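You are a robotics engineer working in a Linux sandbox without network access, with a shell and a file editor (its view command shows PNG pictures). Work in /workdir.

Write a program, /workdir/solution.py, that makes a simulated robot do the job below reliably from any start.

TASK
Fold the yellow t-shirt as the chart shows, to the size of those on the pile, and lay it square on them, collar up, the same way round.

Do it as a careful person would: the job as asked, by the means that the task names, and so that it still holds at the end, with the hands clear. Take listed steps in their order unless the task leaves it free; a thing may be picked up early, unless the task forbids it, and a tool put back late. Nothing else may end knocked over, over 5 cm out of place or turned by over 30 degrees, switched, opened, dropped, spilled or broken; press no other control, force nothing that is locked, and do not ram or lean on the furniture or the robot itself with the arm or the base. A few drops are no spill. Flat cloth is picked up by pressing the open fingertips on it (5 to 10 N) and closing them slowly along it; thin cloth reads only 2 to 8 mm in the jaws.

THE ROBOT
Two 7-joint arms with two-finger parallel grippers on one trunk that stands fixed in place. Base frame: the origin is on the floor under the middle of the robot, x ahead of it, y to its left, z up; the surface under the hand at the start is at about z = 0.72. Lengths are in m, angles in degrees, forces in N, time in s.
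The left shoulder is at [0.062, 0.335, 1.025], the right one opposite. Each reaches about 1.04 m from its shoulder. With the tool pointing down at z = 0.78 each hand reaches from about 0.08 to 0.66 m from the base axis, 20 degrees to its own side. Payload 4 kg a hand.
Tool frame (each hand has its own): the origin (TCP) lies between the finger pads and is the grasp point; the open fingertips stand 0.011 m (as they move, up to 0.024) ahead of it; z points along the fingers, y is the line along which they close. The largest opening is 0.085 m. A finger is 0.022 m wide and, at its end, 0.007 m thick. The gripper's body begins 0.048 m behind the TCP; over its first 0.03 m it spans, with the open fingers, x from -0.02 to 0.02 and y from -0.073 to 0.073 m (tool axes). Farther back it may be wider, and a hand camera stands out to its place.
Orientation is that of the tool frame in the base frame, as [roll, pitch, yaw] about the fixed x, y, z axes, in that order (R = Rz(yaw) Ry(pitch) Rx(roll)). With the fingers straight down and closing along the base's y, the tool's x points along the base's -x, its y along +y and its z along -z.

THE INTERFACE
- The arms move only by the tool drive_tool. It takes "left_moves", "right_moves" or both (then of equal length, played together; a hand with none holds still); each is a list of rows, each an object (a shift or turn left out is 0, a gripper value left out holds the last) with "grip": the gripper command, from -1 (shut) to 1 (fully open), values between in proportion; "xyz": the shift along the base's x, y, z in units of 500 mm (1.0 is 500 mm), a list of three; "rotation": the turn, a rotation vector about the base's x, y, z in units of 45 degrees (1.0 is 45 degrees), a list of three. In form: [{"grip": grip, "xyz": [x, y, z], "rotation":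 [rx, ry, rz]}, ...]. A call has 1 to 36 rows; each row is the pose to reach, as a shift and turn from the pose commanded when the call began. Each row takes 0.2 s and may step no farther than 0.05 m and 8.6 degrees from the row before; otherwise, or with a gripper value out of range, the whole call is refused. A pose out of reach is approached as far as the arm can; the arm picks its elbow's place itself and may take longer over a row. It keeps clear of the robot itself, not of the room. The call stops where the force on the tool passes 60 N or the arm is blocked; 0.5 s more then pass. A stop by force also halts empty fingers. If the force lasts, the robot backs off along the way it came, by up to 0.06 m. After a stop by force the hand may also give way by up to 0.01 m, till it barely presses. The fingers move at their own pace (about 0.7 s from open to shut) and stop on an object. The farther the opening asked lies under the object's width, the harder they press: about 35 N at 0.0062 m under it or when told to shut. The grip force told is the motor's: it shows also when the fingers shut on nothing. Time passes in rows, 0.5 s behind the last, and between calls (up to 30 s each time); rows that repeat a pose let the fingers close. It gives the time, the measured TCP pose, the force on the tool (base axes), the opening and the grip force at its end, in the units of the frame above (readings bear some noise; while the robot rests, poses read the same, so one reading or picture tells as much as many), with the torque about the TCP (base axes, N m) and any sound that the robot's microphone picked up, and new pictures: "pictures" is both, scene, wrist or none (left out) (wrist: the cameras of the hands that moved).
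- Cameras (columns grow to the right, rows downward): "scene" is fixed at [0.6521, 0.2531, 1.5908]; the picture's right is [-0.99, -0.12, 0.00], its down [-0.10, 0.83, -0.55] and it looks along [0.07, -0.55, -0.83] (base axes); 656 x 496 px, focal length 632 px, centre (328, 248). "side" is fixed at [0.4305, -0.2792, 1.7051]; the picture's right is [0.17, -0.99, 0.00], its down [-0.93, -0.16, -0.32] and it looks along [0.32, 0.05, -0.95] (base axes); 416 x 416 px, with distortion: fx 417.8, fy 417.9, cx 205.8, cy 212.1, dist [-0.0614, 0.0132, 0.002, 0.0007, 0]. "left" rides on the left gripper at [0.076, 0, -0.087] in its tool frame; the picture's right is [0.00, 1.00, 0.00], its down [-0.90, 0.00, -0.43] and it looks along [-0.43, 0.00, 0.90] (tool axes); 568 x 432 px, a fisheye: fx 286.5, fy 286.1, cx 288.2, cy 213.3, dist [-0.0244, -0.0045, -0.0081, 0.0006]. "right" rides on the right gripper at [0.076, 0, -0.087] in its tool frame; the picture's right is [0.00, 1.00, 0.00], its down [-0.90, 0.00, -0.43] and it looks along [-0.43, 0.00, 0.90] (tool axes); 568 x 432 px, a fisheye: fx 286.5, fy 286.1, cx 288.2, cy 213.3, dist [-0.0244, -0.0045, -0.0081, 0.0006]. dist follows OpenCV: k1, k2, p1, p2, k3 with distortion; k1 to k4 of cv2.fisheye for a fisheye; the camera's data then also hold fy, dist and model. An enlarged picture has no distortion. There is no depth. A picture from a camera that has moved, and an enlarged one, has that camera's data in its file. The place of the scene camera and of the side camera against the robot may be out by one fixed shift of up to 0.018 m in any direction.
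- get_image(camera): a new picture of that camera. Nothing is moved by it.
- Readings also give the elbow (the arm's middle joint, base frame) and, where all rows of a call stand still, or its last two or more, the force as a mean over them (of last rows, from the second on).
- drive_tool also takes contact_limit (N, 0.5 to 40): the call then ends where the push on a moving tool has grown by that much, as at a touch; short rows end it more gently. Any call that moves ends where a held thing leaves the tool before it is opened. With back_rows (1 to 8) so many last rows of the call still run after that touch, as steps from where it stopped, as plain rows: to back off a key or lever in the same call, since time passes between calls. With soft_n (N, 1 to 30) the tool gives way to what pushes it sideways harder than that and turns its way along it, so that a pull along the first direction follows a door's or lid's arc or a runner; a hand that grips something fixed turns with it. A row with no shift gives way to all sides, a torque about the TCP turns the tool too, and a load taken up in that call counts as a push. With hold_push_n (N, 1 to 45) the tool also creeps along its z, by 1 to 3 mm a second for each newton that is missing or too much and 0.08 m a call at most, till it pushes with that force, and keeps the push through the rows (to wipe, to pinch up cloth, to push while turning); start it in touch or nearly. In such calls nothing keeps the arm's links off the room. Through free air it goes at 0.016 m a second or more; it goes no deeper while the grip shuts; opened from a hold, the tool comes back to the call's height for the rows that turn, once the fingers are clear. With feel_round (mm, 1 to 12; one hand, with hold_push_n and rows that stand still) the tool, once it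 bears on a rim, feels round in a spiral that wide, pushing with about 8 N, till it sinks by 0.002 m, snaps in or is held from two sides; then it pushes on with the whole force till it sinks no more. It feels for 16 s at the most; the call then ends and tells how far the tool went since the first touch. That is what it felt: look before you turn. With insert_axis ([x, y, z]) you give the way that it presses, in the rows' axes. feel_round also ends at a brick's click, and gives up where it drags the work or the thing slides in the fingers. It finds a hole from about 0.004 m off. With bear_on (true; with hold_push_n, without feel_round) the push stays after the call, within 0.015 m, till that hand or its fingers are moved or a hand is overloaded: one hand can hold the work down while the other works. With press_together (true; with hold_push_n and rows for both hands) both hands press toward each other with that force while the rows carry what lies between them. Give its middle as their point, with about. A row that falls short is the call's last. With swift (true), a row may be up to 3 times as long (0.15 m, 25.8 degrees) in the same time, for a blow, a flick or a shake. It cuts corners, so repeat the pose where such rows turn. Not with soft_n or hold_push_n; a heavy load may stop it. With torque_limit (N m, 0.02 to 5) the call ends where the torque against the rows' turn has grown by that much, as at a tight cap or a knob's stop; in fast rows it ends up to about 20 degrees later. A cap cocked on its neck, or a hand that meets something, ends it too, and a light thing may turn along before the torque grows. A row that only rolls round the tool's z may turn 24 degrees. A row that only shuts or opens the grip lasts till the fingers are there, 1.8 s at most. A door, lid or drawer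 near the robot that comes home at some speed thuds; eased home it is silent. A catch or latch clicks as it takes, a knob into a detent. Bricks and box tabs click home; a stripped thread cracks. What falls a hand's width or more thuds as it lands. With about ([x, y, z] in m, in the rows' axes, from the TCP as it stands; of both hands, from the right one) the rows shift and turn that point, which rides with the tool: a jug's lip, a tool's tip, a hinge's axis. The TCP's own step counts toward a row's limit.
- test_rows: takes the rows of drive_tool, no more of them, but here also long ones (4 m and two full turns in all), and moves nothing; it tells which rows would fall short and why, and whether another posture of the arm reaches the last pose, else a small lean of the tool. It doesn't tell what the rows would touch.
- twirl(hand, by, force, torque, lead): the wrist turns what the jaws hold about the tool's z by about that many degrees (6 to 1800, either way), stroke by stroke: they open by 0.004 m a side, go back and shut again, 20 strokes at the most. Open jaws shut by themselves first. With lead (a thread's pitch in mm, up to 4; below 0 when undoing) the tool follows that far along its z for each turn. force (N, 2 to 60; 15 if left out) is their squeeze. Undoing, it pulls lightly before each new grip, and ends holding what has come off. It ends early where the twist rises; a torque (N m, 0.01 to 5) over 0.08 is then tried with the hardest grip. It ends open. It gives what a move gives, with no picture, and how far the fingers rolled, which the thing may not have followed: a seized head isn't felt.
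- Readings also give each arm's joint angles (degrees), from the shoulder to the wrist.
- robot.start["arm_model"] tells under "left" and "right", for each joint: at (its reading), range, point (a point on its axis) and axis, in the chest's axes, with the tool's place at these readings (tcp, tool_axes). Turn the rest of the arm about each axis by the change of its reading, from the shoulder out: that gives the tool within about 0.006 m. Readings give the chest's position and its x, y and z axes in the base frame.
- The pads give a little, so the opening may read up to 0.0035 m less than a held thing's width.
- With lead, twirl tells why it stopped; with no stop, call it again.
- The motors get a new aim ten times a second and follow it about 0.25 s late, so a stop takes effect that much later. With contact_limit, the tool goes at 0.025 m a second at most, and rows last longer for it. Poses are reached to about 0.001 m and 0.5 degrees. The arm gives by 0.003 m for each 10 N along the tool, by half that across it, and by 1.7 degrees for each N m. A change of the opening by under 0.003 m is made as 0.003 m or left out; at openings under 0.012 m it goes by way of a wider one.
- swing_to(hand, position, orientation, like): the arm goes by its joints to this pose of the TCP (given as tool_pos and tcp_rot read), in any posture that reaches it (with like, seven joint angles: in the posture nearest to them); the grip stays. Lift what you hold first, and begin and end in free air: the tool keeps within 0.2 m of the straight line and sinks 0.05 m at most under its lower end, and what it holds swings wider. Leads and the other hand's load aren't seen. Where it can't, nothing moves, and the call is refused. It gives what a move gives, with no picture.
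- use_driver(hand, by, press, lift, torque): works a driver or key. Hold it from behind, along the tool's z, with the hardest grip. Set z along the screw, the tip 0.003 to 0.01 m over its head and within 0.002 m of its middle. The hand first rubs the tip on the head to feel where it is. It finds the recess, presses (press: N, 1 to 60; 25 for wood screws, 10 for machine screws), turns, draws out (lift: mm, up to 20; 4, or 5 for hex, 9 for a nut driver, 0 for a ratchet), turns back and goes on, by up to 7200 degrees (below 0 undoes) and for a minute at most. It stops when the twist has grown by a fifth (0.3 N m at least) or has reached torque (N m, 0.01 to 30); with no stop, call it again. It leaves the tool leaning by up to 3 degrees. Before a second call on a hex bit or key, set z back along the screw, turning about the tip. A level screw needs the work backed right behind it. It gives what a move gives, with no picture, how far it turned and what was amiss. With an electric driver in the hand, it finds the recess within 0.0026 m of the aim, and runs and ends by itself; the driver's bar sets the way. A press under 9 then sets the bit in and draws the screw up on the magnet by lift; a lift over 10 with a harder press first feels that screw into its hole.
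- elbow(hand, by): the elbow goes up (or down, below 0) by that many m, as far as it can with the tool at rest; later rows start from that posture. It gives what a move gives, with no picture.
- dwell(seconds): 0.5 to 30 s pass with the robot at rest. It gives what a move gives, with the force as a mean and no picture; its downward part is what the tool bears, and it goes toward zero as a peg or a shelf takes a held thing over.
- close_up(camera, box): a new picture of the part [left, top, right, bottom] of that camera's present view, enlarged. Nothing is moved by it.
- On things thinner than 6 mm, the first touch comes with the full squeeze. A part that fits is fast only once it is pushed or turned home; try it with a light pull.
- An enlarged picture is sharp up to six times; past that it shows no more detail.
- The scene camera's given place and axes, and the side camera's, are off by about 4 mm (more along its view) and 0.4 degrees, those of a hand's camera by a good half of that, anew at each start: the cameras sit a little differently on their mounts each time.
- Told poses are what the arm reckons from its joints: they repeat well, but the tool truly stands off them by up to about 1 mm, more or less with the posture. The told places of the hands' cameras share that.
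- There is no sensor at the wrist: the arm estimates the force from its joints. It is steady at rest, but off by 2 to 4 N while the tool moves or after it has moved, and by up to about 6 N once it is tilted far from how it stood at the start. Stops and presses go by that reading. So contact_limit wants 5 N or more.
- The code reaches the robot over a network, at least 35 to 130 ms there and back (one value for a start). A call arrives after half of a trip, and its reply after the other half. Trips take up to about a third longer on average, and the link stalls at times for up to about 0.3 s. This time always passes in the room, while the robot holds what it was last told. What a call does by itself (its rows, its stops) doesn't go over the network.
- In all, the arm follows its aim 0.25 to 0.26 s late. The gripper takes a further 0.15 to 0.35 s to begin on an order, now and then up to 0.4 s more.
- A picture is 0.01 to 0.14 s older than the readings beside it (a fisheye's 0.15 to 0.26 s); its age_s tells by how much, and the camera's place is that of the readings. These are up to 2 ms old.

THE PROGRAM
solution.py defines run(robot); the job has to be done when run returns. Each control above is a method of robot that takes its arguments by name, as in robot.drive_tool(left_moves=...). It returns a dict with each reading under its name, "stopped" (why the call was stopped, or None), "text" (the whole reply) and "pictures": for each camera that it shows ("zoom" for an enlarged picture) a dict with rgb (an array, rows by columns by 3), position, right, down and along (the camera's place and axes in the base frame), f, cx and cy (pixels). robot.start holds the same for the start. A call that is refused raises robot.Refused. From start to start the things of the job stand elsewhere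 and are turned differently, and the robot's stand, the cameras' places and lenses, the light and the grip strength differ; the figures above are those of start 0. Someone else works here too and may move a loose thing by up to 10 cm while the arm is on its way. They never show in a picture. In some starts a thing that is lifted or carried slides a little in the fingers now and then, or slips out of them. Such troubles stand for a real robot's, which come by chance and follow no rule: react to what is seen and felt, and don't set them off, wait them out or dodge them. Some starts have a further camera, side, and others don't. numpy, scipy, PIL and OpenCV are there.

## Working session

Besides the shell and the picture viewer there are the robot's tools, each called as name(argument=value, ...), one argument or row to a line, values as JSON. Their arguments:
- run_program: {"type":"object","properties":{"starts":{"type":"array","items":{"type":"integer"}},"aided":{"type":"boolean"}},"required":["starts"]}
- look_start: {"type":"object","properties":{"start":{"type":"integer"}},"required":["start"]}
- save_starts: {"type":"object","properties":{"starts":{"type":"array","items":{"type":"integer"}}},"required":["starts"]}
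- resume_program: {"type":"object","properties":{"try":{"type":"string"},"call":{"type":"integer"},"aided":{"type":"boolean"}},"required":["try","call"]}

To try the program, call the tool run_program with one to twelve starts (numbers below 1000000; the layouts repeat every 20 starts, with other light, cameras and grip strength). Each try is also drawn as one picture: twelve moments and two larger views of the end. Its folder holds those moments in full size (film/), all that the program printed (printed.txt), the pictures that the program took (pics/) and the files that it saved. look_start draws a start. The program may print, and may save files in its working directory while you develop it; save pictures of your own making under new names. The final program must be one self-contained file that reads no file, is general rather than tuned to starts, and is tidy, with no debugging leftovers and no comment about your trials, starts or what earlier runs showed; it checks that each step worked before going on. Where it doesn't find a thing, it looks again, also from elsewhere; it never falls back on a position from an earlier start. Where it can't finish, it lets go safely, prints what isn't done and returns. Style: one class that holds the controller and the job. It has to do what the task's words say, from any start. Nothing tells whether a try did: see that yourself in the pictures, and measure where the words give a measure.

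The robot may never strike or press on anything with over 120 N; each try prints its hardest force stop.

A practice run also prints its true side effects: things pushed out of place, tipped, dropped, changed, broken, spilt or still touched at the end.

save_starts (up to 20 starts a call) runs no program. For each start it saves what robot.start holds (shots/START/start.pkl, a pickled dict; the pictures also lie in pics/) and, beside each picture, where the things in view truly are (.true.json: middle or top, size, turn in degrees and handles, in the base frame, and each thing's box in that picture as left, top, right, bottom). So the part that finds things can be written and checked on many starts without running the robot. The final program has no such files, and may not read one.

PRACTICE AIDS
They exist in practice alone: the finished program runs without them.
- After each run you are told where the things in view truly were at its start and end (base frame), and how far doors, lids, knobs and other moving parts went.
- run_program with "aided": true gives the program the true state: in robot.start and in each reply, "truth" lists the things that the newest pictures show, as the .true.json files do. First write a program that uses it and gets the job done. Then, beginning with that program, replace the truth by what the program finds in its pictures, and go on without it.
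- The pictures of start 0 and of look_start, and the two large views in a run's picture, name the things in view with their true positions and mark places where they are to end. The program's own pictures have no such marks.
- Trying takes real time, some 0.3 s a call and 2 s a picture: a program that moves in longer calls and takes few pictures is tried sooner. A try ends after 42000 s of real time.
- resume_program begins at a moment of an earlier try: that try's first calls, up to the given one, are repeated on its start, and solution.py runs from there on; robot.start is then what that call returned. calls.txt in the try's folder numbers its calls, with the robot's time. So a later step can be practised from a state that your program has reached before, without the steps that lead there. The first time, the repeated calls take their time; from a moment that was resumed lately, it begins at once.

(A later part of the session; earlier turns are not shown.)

```bash
cd /workdir; ls; ls old; wc -l src/*.py; cp -r src old/src17 2>/dev/null; cat src/00_head.py
```

```text
dev
old
pics
runs
shots
solution.py
src
start0
src13
src14a
src14b
src15
src16
src_011
  227 src/00_head.py
  291 src/10_vision.py
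  121 src/20_motion.py
   77 src/30_survey.py
  284 src/40_spread.py
  288 src/50_fold.py
   23 src/60_job.py
 1311 total
"""Spread a crumpled t-shirt, fold it as the chart shows and lay it on the pile."""
import itertools
import math
from collections import namedtuple

import cv2
import numpy as np
from scipy import ndimage, optimize
from scipy.spatial.transform import Rotation

TABLE_Z = 0.72
HANDS = ("left", "right")
SIDE = {"left": 1, "right": -1}
OTHER = {"left": "right", "right": "left"}
SHOULDER = {"left": np.array([0.06, 0.33, 1.025]), "right": np.array([0.06, -0.33, 1.025])}
UPPER_ARM, FOREARM, WRIST_TO_TIP = 0.4208, 0.3143, 0.3333
CAMERA_ON_TOOL = np.array([0.076, 0.0, -0.087])
CAMERA_TILT = 25.4
WIDE = 0.085
PRESS = 0.0007
UP = np.array([0.0, 0.0, 1.0])

PILE_SIZE = (0.229, 0.189)
PILE_HEIGHT = 0.041
# The left half of a folded shirt's outline, as (toward the collar, to the left) from its middle.
FOLDED = np.array([(-0.112, 0), (-0.108, 0.083), (0.092, 0.093), (0.101, 0.065), (0.114, 0.048), (0.102, 0)])
SHIRT_LENGTH = 0.447
SHIRT_HALF = 0.155
SLEEVE_TIP = (0.338, 0.26)
HANG_HEIGHT = 0.48
CREASE = 0.092
# How far from the middle the hands aim each side's crease, at the hem and at the sleeve; and the hem's from the collar.
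SIDE_CREASES = {-1: (0.091, 0.100), 1: (0.084, 0.091)}
HEM_CREASE = 0.245
HANG = 0.15
CLAMP_INSET = 0.033
TAUTEN = 0.004
MOST_LAYS = 14
MOST_FOLDINGS = 4
# The left half of the flat shirt's body, as (from the hem, from the middle): hem, armpit, shoulder, collar.
BODY = np.array([(0, 0), (0, SHIRT_HALF), (0.262, SHIRT_HALF), (0.398, 0.13), (0.432, 0.055), (SHIRT_LENGTH, 0.045), (0.436, 0)])
SHIRT = np.vstack([BODY[:3], [(0.25, 0.22), SLEEVE_TIP], BODY[3:]])
PRINT_AT = (0.305, 0.02)

# A hand's pose: the point between its fingertips; the heading of its camera when it stands upright; its slant
# (where the fingers point, as a level vector in degrees); its opening; the longest step of a row on the way there.
Pose = namedtuple("Pose", "tip facing slant width step", defaults=(0.045,))
SLANTS = np.array([(x, y) for x in range(-99, 100, 3) for y in range(-99, 100, 3) if x * x + y * y <= 100 ** 2], float)

# The table seen from straight above, as masks on a grid whose cell [i, j] lies at origin + res * (i, j).
View = namedtuple("View", "origin res seen table cloth ink")
# The shirt in such a view: its mask, the places of the mask's cells, its area and the place of its print, if that shows.
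Sight = namedtuple("Sight", "view mask points area ink")
# A folded shirt: the rectangle that it fills, and the places (ahead, left) of its cells in that rectangle's frame.
Box = namedtuple("Box", "frame length width points")

# A way of spreading the shirt by two corners: how far in from their tips they are pinched and how far the inner finger
# draws; how far the hands turn toward each other, and part as they let go; half their greatest distance; where in the
# lane the near end comes to lie; whether the hands lay the shirt away from the robot; and how far they first swing it out.
Style = namedtuple("Style", "inset draw toe_in splay widest near away swing")
BY_HEAP = Style(0.018, 0.020, 20, 0, 0.20, 0.05, False, 0)
BY_CORNERS = Style(0.013, 0.016, 20, 0, 0.21, 0.02, False, 0)
BY_TOP = Style(0.013, 0.016, 20, 0, 0.21, -0.10, True, 0)
BY_HEM = Style(0.016, 0.012, 0, 40, 0.17, 0.032, False, 0.144)

# Ways of letting go, as rows of (way onward, rise, opening): one strokes the cloth's edge down, one lets it drop.
STROKE = ((0.002, 0, 0.028), (0.004, 0, 0.028), (0.006, 0, 0.028), (0.02, 0.001, 0.028), (0.04, 0.004, 0.028), (0.045, 0.04, 0.028))
DROP = ((0.002, 0, 0.02), (0.004, 0, 0.02), (0.007, 0, 0.02), (0.016, 0.002, 0.036), (0.024, 0.008, 0.05), (0.028, 0.045, 0.05))
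LONG_STROKE = ((0.002, 0, 0.028), (0.004, 0.002, 0.028), (0.007, 0.004, 0.028), (0.024, 0.005, 0.028), (0.042, 0.005, 0.028), (0.06, 0.005, 0.028), (0.064, 0.05, 0.028))


class Setback(Exception):
    """A step did not work; the shirt has to be looked at afresh."""


class Miss(Setback):
    """The fingers closed without the cloth, which still lies much as it did."""


class OutOfReach(Setback):
    """No pose was found for a step, so nothing has moved."""


def first_possible(plan, choices):
    """The plan for the first of these choices that is within reach."""
    for choice in choices[:-1]:
        try:
            return plan(choice)
        except OutOfReach:
            continue
    return plan(choices[-1])


def unit(v):
    v = np.asarray(v, float)
    return v / np.linalg.norm(v)


def along(angle):
    return np.array([math.cos(math.radians(angle)), math.sin(math.radians(angle))])


def angle_of(v):
    return math.degrees(math.atan2(v[1], v[0]))


def wrap(angle):
    return (angle + 180) % 360 - 180


def left_of(v):
    return np.array([-v[1], v[0]])


def place(frame, s, t=0.0):
    """The point s ahead and t to the left in a frame (x, y, heading)."""
    ahead = along(frame[2])
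    return np.asarray(frame[:2]) + np.multiply.outer(s, ahead) + np.multiply.outer(t, left_of(ahead))


def local(frame, points):
    """Points as (ahead, left) in a frame."""
    ahead = along(frame[2])
    return (np.asarray(points) - frame[:2]) @ np.column_stack([ahead, left_of(ahead)])


def above(xy, height):
    return np.array([xy[0], xy[1], TABLE_Z + height])


def rotation_of(pose):
    slant = Rotation.from_rotvec([pose.slant[1], -pose.slant[0], 0], degrees=True)
    return slant * Rotation.from_euler("ZX", [pose.facing, 180], degrees=True)


def finger_lead(width):
    """How far the fingertips stand ahead of the TCP at this opening."""
    return float(np.interp(width, [0, 0.02, 0.04, 0.06, WIDE], [0.0239, 0.0237, 0.0225, 0.0188, 0.011]))


def tcp_of(pose):
    return pose.tip - rotation_of(pose).apply(UP) * finger_lead(pose.width)


def shifted(pose, by, **changes):
    return pose._replace(tip=pose.tip + by, **changes)


def blend(a, b, f):
    return Pose(*(start + (end - start) * f for start, end in zip(a, b)))


def height_of(pose):
    """How high the fingers' lowest corner is."""
    return pose.tip[2] - TABLE_Z - np.abs(rotation_of(pose).as_matrix()[2, :2]) @ [0.011, pose.width / 2 + 0.007]


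def resting(pose, xy, height, **changes):
    """The pose with the middle of the fingers over xy and their lowest corner this high."""
    pose = pose._replace(tip=above(xy, 0), **changes)
    return shifted(pose, UP * (height - height_of(pose)))


def bearing(hand, point):
    return angle_of(np.asarray(point)[:2] - SHOULDER[hand][:2])


def distance(hand, points):
    return np.linalg.norm(np.asarray(points)[..., :2] - SHOULDER[hand][:2], axis=-1)


def arm_axis(hand, tip, slants):
    """For each slant, points along the arm with its elbow up, the wrist's distance from the shoulder, and the points' radii."""
    tilt = np.radians(np.linalg.norm(slants, axis=-1, keepdims=True))
    fingers = np.hstack([np.radians(slants) * np.sinc(tilt / math.pi), -np.cos(tilt)])
    wrist = tip - fingers * WRIST_TO_TIP
    span = np.linalg.norm(wrist - SHOULDER[hand], axis=1, keepdims=True)
    ahead = (wrist - SHOULDER[hand]) / span
    upward = UP - ahead * ahead[:, 2:]
    cosine = np.clip((UPPER_ARM ** 2 + span ** 2 - FOREARM ** 2) / (2 * UPPER_ARM * span), -1, 1)
    elbow = SHOULDER[hand] + UPPER_ARM * (cosine * ahead + np.sqrt(1 - cosine ** 2) * upward / np.linalg.norm(upward, axis=1, keepdims=True))
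    points = [SHOULDER[hand] + (elbow - SHOULDER[hand]) * f for f in (0, 0.6, 0.8)]
    points += [elbow + (wrist - elbow) * f for f in (0, 0.25, 0.5, 0.75)]
    points += [tip - fingers * back for back in (WRIST_TO_TIP, 0.26, 0.19, 0.12, 0.06)]
    return np.stack(points, 1), span[:, 0], np.array([0.06] * 10 + [0.072, 0.04])


def strain(hand, tip, slants, other=None):
    """For each slant, how much the arm minds it at this point, beside the other hand's pose; infinite where it can't."""
    points, span, radii = arm_axis(hand, tip, slants)
    cost = np.where((span > 0.3) & (span < 0.726), 600 * np.maximum(span - 0.69, 0) + 300 * np.maximum(0.38 - span, 0), np.inf)
    if other:
        apart = np.linalg.norm(points[:, :, None] - arm_axis(OTHER[hand], other.tip, other.slant[None])[0][0], axis=-1)
        gap = (apart - radii - radii[:, None]).min((1, 2))
        cost += np.where(gap > 0, 800 * np.maximum(0.035 - gap, 0), np.inf)
    return cost


def reach(hand, xy, height, facing, slant, most=66, step=0.045, other=None):
    """A shut hand's pose over xy within the arm's reach, with a slant as near to this one as can be."""
    slants = SLANTS[np.linalg.norm(SLANTS, axis=1) <= most]
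    cost = strain(hand, above(xy, height + 0.008), slants, other) + np.linalg.norm(slants - slant, axis=1)
    if np.isinf(cost.min()):
        raise OutOfReach(f"the {hand} hand does not reach {np.round(xy, 2)}")
    return resting(Pose(None, facing, slants[np.argmin(cost)], 0.0, step), xy, height)


def far_first(spots):
    """The hands, beginning with the one that has to stretch more."""
    return sorted(spots, key=lambda hand: -distance(hand, spots[hand]))


def reach_together(wishes, most=66, step=0.045):
    """Poses for the hands' wishes (xy, height, facing, slant); the nearer hand makes way for the farther one."""
    poses = {}
    for hand in far_first({hand: wish[0] for hand, wish in wishes.items()}):
        poses[hand] = reach(hand, *wishes[hand], most, step, poses.get(OTHER[hand]))
    return poses


def gripper_points(pose):
    """Points on the outside of a gripper with its camera."""
    back = np.arange(0, 0.15, 0.012)
    half = np.interp(back, [0, 0.04, 0.065, 0.10, 0.15], [pose.width / 2 + 0.007, pose.width / 2 + 0.025, 0.072, 0.072, 0.045])
    thick = np.interp(back, [0.05, 0.07, 0.10, 0.12], [0.012, 0.022, 0.022, 0.045])
    points = [np.column_stack([x * thick, y * half, -back]) for x in (-1, 1) for y in (-1, -0.5, 0, 0.5, 1)]
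    return pose.tip + rotation_of(pose).apply(np.vstack([*points, [(0.10, y, -0.10) for y in (-0.03, 0, 0.03)]]))
```

```bash
cd /workdir; cat src/10_vision.py src/20_motion.py
```

```text
# ---- pictures ----

def project(picture, points):
    """Where points fall in a hand's picture (column, row), and whether they show there clear of the fingers."""
    offset = points - picture["position"]
    x, y, z = (offset @ picture[axis] for axis in ("right", "down", "along"))
    if picture.get("model") == "fisheye":
        radius = np.hypot(x, y) + 1e-9
        theta = np.arctan2(radius, z)
        scale = theta * np.polyval([*picture["dist"][::-1], 1], theta ** 2) / radius
        shown = theta < 0.95
    else:
        scale = 1 / np.maximum(z, 0.01)
        shown = z > 0.01
    column = picture["f"] * x * scale + picture["cx"]
    row = picture.get("fy", picture["f"]) * y * scale + picture["cy"]
    rows, columns = picture["rgb"].shape[:2]
    shown &= (column > 1) & (column < columns - 2) & (row > 1) & (row < rows - 2)
    if picture.get("fingers_shut"):
        shown &= y < 0.125 * z + 0.7 * np.maximum(np.abs(x) - 0.2 * z, 0)
    else:
        shown &= (y < 0.125 * z) | ((np.abs(x) < 0.30 * z) & (y < 0.38 * z))
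    return column, row, shown


def top_view(picture, centre, half, res, height=0.002):
    """Sort what a picture shows on the plane at this height into table, yellow cloth and the blue of a print."""
    origin = np.asarray(centre, float) - half
    steps = np.arange(round(2 * half / res) + 1) * res
    x, y = np.meshgrid(origin[0] + steps, origin[1] + steps, indexing="ij")
    column, row, seen = project(picture, np.dstack([x, y, np.full_like(x, TABLE_Z + height)]))
    rgb = cv2.GaussianBlur(picture["rgb"].astype(np.float32), (0, 0), 0.9)
    rgb = cv2.remap(rgb, column.astype(np.float32), row.astype(np.float32), cv2.INTER_LINEAR)
    if not seen.any():
        return View(origin, res, seen, seen, seen, seen)
    blueness = np.log((rgb[..., 2] + 4) / (rgb[..., 0] + 4))
    light = rgb[..., 0] / np.percentile(rgb[..., 0][seen], 70)
    bluest = np.sort(blueness[seen & (light > 0.45)])
    level = bluest[max(len(bluest) // 2, len(bluest) - round(0.08 / res ** 2))]
    return View(origin, res, seen, seen & (np.abs(blueness - level) < 0.10) & (light > 0.3),
                seen & (blueness < level - 0.58), seen & (blueness > level + 0.22))


def relief(pictures, view):
    """The height of the surface at each cell of a view: that at which the pictures' grain agrees best, where it does agree."""
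    def blurred(image, sigma):
        return cv2.GaussianBlur(image, (0, 0), sigma)

    places = cells_of(view, np.ones_like(view.seen)).reshape(*view.seen.shape, 2)
    shades = [np.log(blurred(picture["rgb"].astype(np.float32).sum(2), 0.7) + 10) for picture in pictures]
    grains = [shade - blurred(shade, 4) for shade in shades]
    heights = np.arange(-0.004, 0.13, 0.002)
    agreement = []
    for height in heights:
        points = np.dstack([places, np.full(view.seen.shape, TABLE_Z + height)])
        seen = [cv2.remap(grain, *np.float32(project(picture, points)[:2]), cv2.INTER_LINEAR) for picture, grain in zip(pictures, grains)]
        seen = [grain / np.sqrt(blurred(grain ** 2, 2) + 1e-5) for grain in seen]
        agreement.append(blurred(np.mean([a * b for a, b in itertools.combinations(seen, 2)], 0), 4))
    return np.where(np.max(agreement, 0) > 0.3, heights[np.argmax(agreement, 0)], 0.0)


def disc(radius):
    size = 2 * max(1, round(radius)) + 1
    return cv2.getStructuringElement(cv2.MORPH_ELLIPSE, (size, size))


def morph(mask, operation, radius):
    return cv2.morphologyEx(mask.astype(np.uint8), operation, disc(radius)) > 0


def cells_of(view, mask):
    return view.origin + view.res * np.argwhere(mask)


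def sample(view, image, points):
    index = np.moveaxis((np.asarray(points) - view.origin) / view.res, -1, 0)
    return ndimage.map_coordinates(image.astype(np.float32), index.reshape(2, -1), order=1).reshape(index.shape[1:])


def hull_mask(view, points):
    corners = cv2.convexHull(np.round(16 * (points - view.origin) / view.res).astype(np.int32)[:, ::-1].copy())
    return cv2.fillConvexPoly(np.zeros(view.seen.shape, np.uint8), corners, 1, shift=4) > 0


def largest(mask):
    labels, count = ndimage.label(mask)
    return labels == 1 + np.argmax(np.bincount(labels.ravel())[1:]) if count else mask


def rectangle(frame, length, width):
    return place(frame, np.array([1, 1, -1, -1]) * length / 2, np.array([1, -1, -1, 1]) * width / 2)


def best_frame(cost, guess):
    simplex = guess + np.vstack([np.zeros(3), np.diag([0.01, 0.01, 5])])
    return optimize.minimize(cost, guess, method="Nelder-Mead", options={"initial_simplex": simplex, "xatol": 1e-3, "fatol": 1e-4}).x


def outline(half, spacing=0.008):
    """Points along the outline that has this left half, and the outward direction at each."""
    corners = np.vstack([half, half[-2::-1] * (1, -1)])
    points, normals = [], []
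    for a, b in zip(corners, corners[1:]):
        count = math.ceil(np.linalg.norm(b - a) / spacing)
        points += [a + (b - a) * (k + 0.5) / count for k in range(count)]
        normals += [left_of(unit(b - a))] * count
    return np.array(points), np.array(normals)


def find_pile(picture, centre, half, res):
    """The frame (middle, heading of the collar) of the printed thing that has a folded shirt's outline, and its fit."""
    view = top_view(picture, centre, half, res, PILE_HEIGHT - 0.011)
    solid = ndimage.binary_fill_holes(view.cloth | view.ink)
    blurred = cv2.GaussianBlur(solid.astype(np.float32), (0, 0), 0.005 / res)
    points, normals = outline(FOLDED)
    camera = picture["position"]

    def fit(frame):
        edge, outward = place(frame, *points.T), place((0, 0, frame[2]), *normals.T)
        foot = (camera[:2] - edge) * 0.02 / (camera[2] - TABLE_Z)
        edge += foot * ((foot * outward).sum(1) > 0)[:, None]
        return np.mean(sample(view, blurred, edge - 0.007 * outward) - sample(view, blurred, edge + 0.007 * outward))

    best = (None, 0.0)
    prints, count = ndimage.label(morph(view.ink & morph(solid, cv2.MORPH_ERODE, 0.02 / res), cv2.MORPH_DILATE, 0.012 / res))
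    for label in range(1, count + 1):
        spot = cells_of(view, prints == label).mean(0)
        guess = max((np.append(place((*spot, heading), s, t), heading) for heading in range(-180, 180, 10)
                     for s in (0.045, 0.06) for t in (-0.02, -0.005)), key=fit)
        frame = best_frame(lambda frame: -fit(frame), guess)
        if fit(frame) > best[1]:
            best = (frame, fit(frame))
    return best


def pile_mask(view, picture, pile):
    """The cells of a view of the table that the pile covers or hides."""
    corners = rectangle(pile, PILE_SIZE[0] + 0.02, PILE_SIZE[1] + 0.02)
    camera = picture["position"]
    spread = (camera[2] - TABLE_Z) / (camera[2] - TABLE_Z - PILE_HEIGHT)
    return hull_mask(view, np.vstack([corners, camera[:2] + (corners - camera[:2]) * spread]))


def front_edge(view, top, beside):
    """The table's edge toward the robot, as a frame on it that heads into the table."""
    points = cells_of(view, top & morph(beside, cv2.MORPH_DILATE, 1.5))
    points = points[np.linalg.norm(points, axis=1) < 0.9]
    best = np.zeros(len(points), bool)
    for heading in np.arange(-80, 80, 0.5):
        depth = points @ along(heading)
        counts, bins = np.histogram(depth, np.arange(0.0, 0.8, 0.008))
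        near = np.abs(depth - bins[np.argmax(counts)] - 0.004) < 0.008
        if near.sum() > best.sum():
            best = near
    if best.sum() * view.res < 0.3:
        return None
    middle = points[best].mean(0)
    normal = np.linalg.svd(points[best] - middle, full_matrices=False)[2][1]
    return np.append(middle, angle_of(normal * np.sign(normal @ middle)))


def plan_lane(view, blocked, edge, pile, shirt):
    """Where to spread the shirt: the frame of its hem at which both hands have the most reach and room to spare."""
    room = (ndimage.distance_transform_edt(~blocked) - ndimage.distance_transform_edt(blocked)) * view.res
    hems = np.stack(np.meshgrid(np.arange(0.3, 0.8, 0.005), np.arange(-0.7, 0.7, 0.005)), -1).reshape(-1, 2)
    hems = hems[np.abs(local(edge, hems)[:, 0] - 0.07) < 0.12]
    beside = (*pile[:2], edge[2])
    hems = hems[local(beside, hems)[:, 1] * np.sign(local(beside, shirt)[1]) > 0.2]
    s, t = (grid.ravel() for grid in np.meshgrid(np.linspace(0, SHIRT_LENGTH, 12), np.linspace(-1, 1, 7)))
    body, sleeves = (t * np.interp(s, [0.0, 0.18, 0.34, SHIRT_LENGTH], half) for half in ([0.175, 0.175, 0.165, 0.06], [0.175, 0.2, 0.24, 0.1]))
    best = (-np.inf,)
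    for heading in range(-44, 41, 4):
        def at(s, t):
            return hems + place((0, 0, heading), s, t)

        def clearance(t):
            return sample(view, room, hems[:, None] + place((0, 0, heading), s, t)).min(1)

        lay = [1.045 - distance(hand, at(SHIRT_LENGTH - 0.03, SIDE[hand] * 0.135)) for hand in HANDS]
        pick = [0.98 - distance(hand, at(0.31, SIDE[hand] * 0.135)) for hand in HANDS]
        fold = [1.0 - np.min([np.maximum(distance(hand, at(0.02, side * 0.14)), distance(OTHER[hand], at(0.335, side * 0.215)))
                               for hand in HANDS], 0) for side in (1, -1)]
        inside = [local(edge, at(0, side * SHIRT_HALF))[:, 0] - 0.005 for side in (1, -1)]
        spare = clearance(sleeves) + 0.01
        clear = [2 * clearance(body), np.maximum(spare, 0.5 * spare)]
        margins = np.array([np.min(margin, 0) for margin in (lay, pick, fold, inside, clear)])
        askew = np.radians(np.abs(np.degrees(np.arctan2(*at(0.2, 0).T[::-1])) - heading))
        score = np.minimum(margins.min(0), 0.025) + 4 * np.minimum(margins.min(0), 0.005) - 0.03 * askew ** 2
        score += 0.2 * np.minimum(margins, [[0.06], [0.1], [0.1], [0.04], [0.06]]).sum(0)
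        i = np.argmax(score)
        if score[i] > best[0]:
            best = (score[i], np.append(hems[i], heading), margins[:, i])
    return best[1:]


def sight_of(view, cloth):
    """The largest piece of this cloth."""
    mask = ndimage.binary_fill_holes(largest(morph(cloth, cv2.MORPH_OPEN, 2)))
    ink = cells_of(view, largest(view.ink & morph(mask, cv2.MORPH_ERODE, 2)))
    return Sight(view, mask, cells_of(view, mask), mask.sum() * view.res ** 2, ink.mean(0) if len(ink) * view.res ** 2 > 2e-4 else None)


def widest_pair(points):
    """The two points of an outline that lie farthest apart."""
    hull = cv2.convexHull(points.astype(np.float32))[:, 0].astype(float)
    i, j = np.unravel_index(np.argmax(np.linalg.norm(hull[:, None] - hull, axis=2)), (len(hull),) * 2)
    return hull[i], hull[j]


def corner_at(points, tip):
    """A corner of the cloth: its tip, and the heading in which it sticks out."""
    return tip, angle_of(tip - points[np.linalg.norm(points - tip, axis=1) < 0.04].mean(0))


def corner_toward(points, heading):
    return corner_at(points, points[np.argmax(points @ along(heading))])


def outermost(points, s, side):
    """How far to this side points (s, t) reach at this station."""
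    near = np.abs(points[:, 0] - s) < 0.006
    return (side * points[near, 1]).max() if near.any() else 0.0


def end_of(points, t, end):
    """How far ahead (end 1) or back (end -1) points (s, t) reach on this line."""
    return end * outermost(points[:, ::-1], t, end)


def match_shirt(sight):
    """The frame of the flat shirt whose outline best follows the cloth's, if only in part, and the length over which it does."""
    res, half, middle = 0.005, 66, 0.22
    shrink = sight.view.res / res
    small = cv2.GaussianBlur(cv2.resize(sight.mask.astype(np.float32), None, fx=shrink, fy=shrink, interpolation=cv2.INTER_AREA), (0, 0), 0.8)
    places = sight.view.origin + (np.moveaxis(np.indices(small.shape), 0, -1) + 0.5) * res - sight.view.res / 2
    points, normals = outline(SHIRT - (middle, 0), res)
    best = (None, -np.inf)
    for heading in range(-180, 180, 4):
        def cells(points):
            return np.round(place((0, 0, heading), *points.T) / res + half).astype(np.int32)

        kernel = cv2.fillPoly(np.zeros((2 * half + 1,) * 2, np.float32), [cells(points)[:, ::-1].copy()], 5 * res ** 2)
        for inside in (1, -1):
            np.add.at(kernel, tuple(cells(points - inside * 0.008 * normals).T), inside * res)
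        score = cv2.filter2D(small, -1, kernel, borderType=cv2.BORDER_CONSTANT) - 5 * sight.area
        if sight.ink is not None:
            print_at = places + place((0, 0, heading), PRINT_AT[0] - middle, PRINT_AT[1])
            score -= 5 * np.maximum(np.linalg.norm(print_at - sight.ink, axis=2) - 0.03, 0)
        cell = np.unravel_index(score.argmax(), score.shape)
        if score[cell] > best[1]:
            best = (np.append(place((*places[cell], heading), -middle), heading), score[cell])
    return best


def fit_shirt(sight, heading, sides=(1, -1)):
    """The frame (middle of the hem, heading of the collar) of a shirt whose named sides lie spread, and its outline's error."""
    outside = (ndimage.distance_transform_edt(~sight.mask) - ndimage.distance_transform_edt(sight.mask)) * sight.view.res
    across = np.linspace(-0.12 if -1 in sides else -0.06, 0.12 if 1 in sides else 0.06, 17)
    s = np.concatenate([*(np.linspace(0.05, 0.22, 9) for _ in sides), np.interp(np.abs(across), BODY[:2:-1, 1], BODY[:2:-1, 0])])
    t = np.concatenate([*(np.full(9, side * SHIRT_HALF) for side in sides), across])

    def offsets(frame):
        return sample(sight.view, outside, place(frame, s, t))

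    def cost(frame):
        return np.log1p((offsets(frame) / 0.006) ** 2).mean()

    guesses = []
    for turned in heading + np.arange(-40, 41, 5):
        frame = (*sight.points.mean(0), turned)
        guesses.append(np.append(place(frame, local(frame, sight.points)[:, 0].max() - SHIRT_LENGTH, -0.04 * sum(sides)), turned))
    frame = best_frame(cost, min(guesses, key=cost))
    return frame, math.sqrt(np.mean(offsets(frame) ** 2))


def fit_box(points, heading):
    """The rectangle that best fits a folded thing lying about this way."""
    def extent(turned):
        return np.percentile(local((0, 0, turned), points), [2, 98], axis=0)

    heading = min(heading + np.arange(-40, 40.5, 0.5), key=lambda turned: np.prod(np.diff(extent(turned), axis=0)))
    low, high = extent(heading)
    frame = np.append(place((0, 0, heading), *(low + high) / 2), heading)
    return Box(frame, *(high - low) / 0.96, local(frame, points))


def overhang(box):
    """How far a box's points stand out over it: behind it, to its right, ahead of it and to its left."""
    return np.concatenate([-box.points.min(0), box.points.max(0)]) - np.tile([box.length, box.width], 2) / 2


class ShirtFolder:
    def __init__(self, robot):
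        self.robot = robot
        self.reply = robot.start
        self.aim = {hand: self.measured(hand, WIDE) for hand in HANDS}
        self.ahead = {hand: bearing(hand, self.aim[hand].tip) for hand in HANDS}
        self.edge = self.pile = self.lane = self.shirt_at = None

    # ---- moving the arms ----

    def measured(self, hand, width):
        rot = Rotation.from_euler("xyz", self.reply[hand + "_tcp_rot"], degrees=True)
        fingers = rot.apply(UP)
        slant = along(angle_of(fingers)) * math.degrees(math.acos(np.clip(-fingers[2], -1, 1)))
        pose = Pose(np.array(self.reply[hand + "_tool_pos"]) + fingers * finger_lead(width), 0.0, slant, width)
        facing = -(rotation_of(pose).inv() * rot).as_rotvec(degrees=True)[2]
        return pose._replace(facing=bearing(hand, pose.tip) + wrap(facing - bearing(hand, pose.tip)))

    def drive(self, rows, **options):
        """Send rows of poses; True if they all ran and the hands got to the last."""
        moves = {}
        for hand, poses in rows.items():
            start = self.aim[hand]
            moves[hand + "_moves"] = [
                {"grip": float(np.clip(2 * pose.width / WIDE - 1, -1, 1)),
                 "xyz": ((tcp_of(pose) - tcp_of(start)) / 0.5).tolist(),
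                 "rotation": ((rotation_of(pose) * rotation_of(start).inv()).as_rotvec() / (math.pi / 4)).tolist()}
                for pose in poses]
        self.reply = self.robot.drive_tool(**moves, **options)
        arrived = not self.reply["stopped"]
        for hand, poses in rows.items():
            got = self.measured(hand, poses[-1].width)
            arrived &= np.linalg.norm(got.tip - poses[-1].tip) < 0.025
            arrived &= (rotation_of(got) * rotation_of(poses[-1]).inv()).magnitude() < 0.15
        for hand, poses in rows.items():
            self.aim[hand] = poses[-1] if arrived and not options else self.measured(hand, poses[-1].width)
        return bool(arrived)

    @staticmethod
    def rows_needed(a, b):
        turn = 4 * max((rotation_of(blend(a, b, f + 0.25)) * rotation_of(blend(a, b, f)).inv()).magnitude() for f in (0, 0.375, 0.75))
        sway = 0.024 * turn + 1.6 * abs(finger_lead(b.width) - finger_lead(a.width))
        way = np.linalg.norm(b.tip - a.tip)
        return max(1, math.ceil(max(way / b.step, (way + sway) / 0.049, turn / 0.143) - 1e-6))

    def move(self, paths, **options):
        """Take the hands through their poses in step with each other."""
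        rows = {hand: [] for hand in paths}
        last = {hand: self.aim[hand] for hand in paths}
        for i in range(max(len(path) for path in paths.values())):
            goal = {hand: path[min(i, len(path) - 1)] for hand, path in paths.items()}
            count = max(self.rows_needed(last[hand], goal[hand]) for hand in paths)
            for hand in paths:
                rows[hand] += [blend(last[hand], goal[hand], (k + 1) / count) for k in range(count)]
            last = goal
        total = len(next(iter(rows.values())))
        return all(self.drive({hand: poses[i:i + 36] for hand, poses in rows.items()}, **options)
                   for i in range(0, total, 36))

    def go(self, paths, **options):
        if not self.move(paths, **options):
            raise Setback(self.reply["stopped"] or "an arm fell short")

    def go_pairs(self, *pairs):
        self.go({hand: [pair[hand] for pair in pairs] for hand in HANDS})

    def swing(self, hand, pose):
        """Go to a pose in free air with the elbow up, where it is clear of the walls and of the other arm."""
        like = [-SIDE[hand] * bearing(hand, pose.tip), 15, 0, 85, 0, 55, 0]
        try:
            self.reply = self.robot.swing_to(hand=hand, position=tcp_of(pose._replace(width=self.aim[hand].width)).tolist(),
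                                             orientation=rotation_of(pose).as_euler("xyz", degrees=True).tolist(), like=like)
        except self.robot.Refused:
            return False
        self.aim[hand] = self.measured(hand, self.aim[hand].width)
        return not self.reply["stopped"]

    def straighten(self, hand):
        """Bring the elbow back up where it has wandered to the side."""
        if abs(self.reply[hand + "_joint angles"][2]) > 35:
            self.swing(hand, self.aim[hand])

    @staticmethod
    def camera_pose(position, heading, pitch):
        """The pose that puts a hand's camera here, looking pitch degrees up from straight down."""
        pose = Pose(np.array(position), heading, along(heading) * (pitch + CAMERA_TILT), WIDE)
        return shifted(pose, -rotation_of(pose).apply(CAMERA_ON_TOOL - UP * finger_lead(WIDE)))

    def picture(self, hand):
        return {**self.robot.get_image(camera=hand)["pictures"][hand], "fingers_shut": self.aim[hand].width < 0.01}

    def parked(self, hand, busy):
        """A pose of waiting, well to its own side of the place where the other hand is busy."""
        aside = max(local(self.edge, busy)[1] + SIDE[hand] * 0.45, local(self.edge, self.pile[:2])[1] - 0.38)
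        aside -= local(self.edge, SHOULDER[hand][:2])[1]
        heading = self.edge[2] + math.degrees(math.asin(np.clip(aside / 0.54, -0.95, 0.95)))
        heading = SIDE[hand] * np.clip(SIDE[hand] * heading, -25, 60)
        return Pose(above(SHOULDER[hand][:2] + 0.54 * along(heading), 0.32), heading, 10 * along(heading), WIDE)

    def clear_of_table(self, hand):
        pose = self.aim[hand]
        return pose._replace(tip=above(pose.tip, max(0.10, pose.tip[2] - TABLE_Z)), step=0.045)

    def from_pile(self, points):
        return np.linalg.norm(np.maximum(np.abs(local(self.pile, points)) - np.array(PILE_SIZE) / 2, 0), axis=-1)

    def clear_of_pile(self, pose, by=0.006):
        points = gripper_points(pose)
        return not ((self.from_pile(points[:, :2]) < 0.012) & (points[:, 2] < TABLE_Z + PILE_HEIGHT + by)).any()

    def over_pile(self, pose):
        """The pose, raised as far as it takes to clear the pile."""
        while not self.clear_of_pile(pose):
            pose = shifted(pose, UP * 0.005)
        return pose

    @staticmethod
    def nearest_hand(*spots):
        return min(HANDS, key=lambda hand: max(distance(hand, spot) for spot in spots))
```

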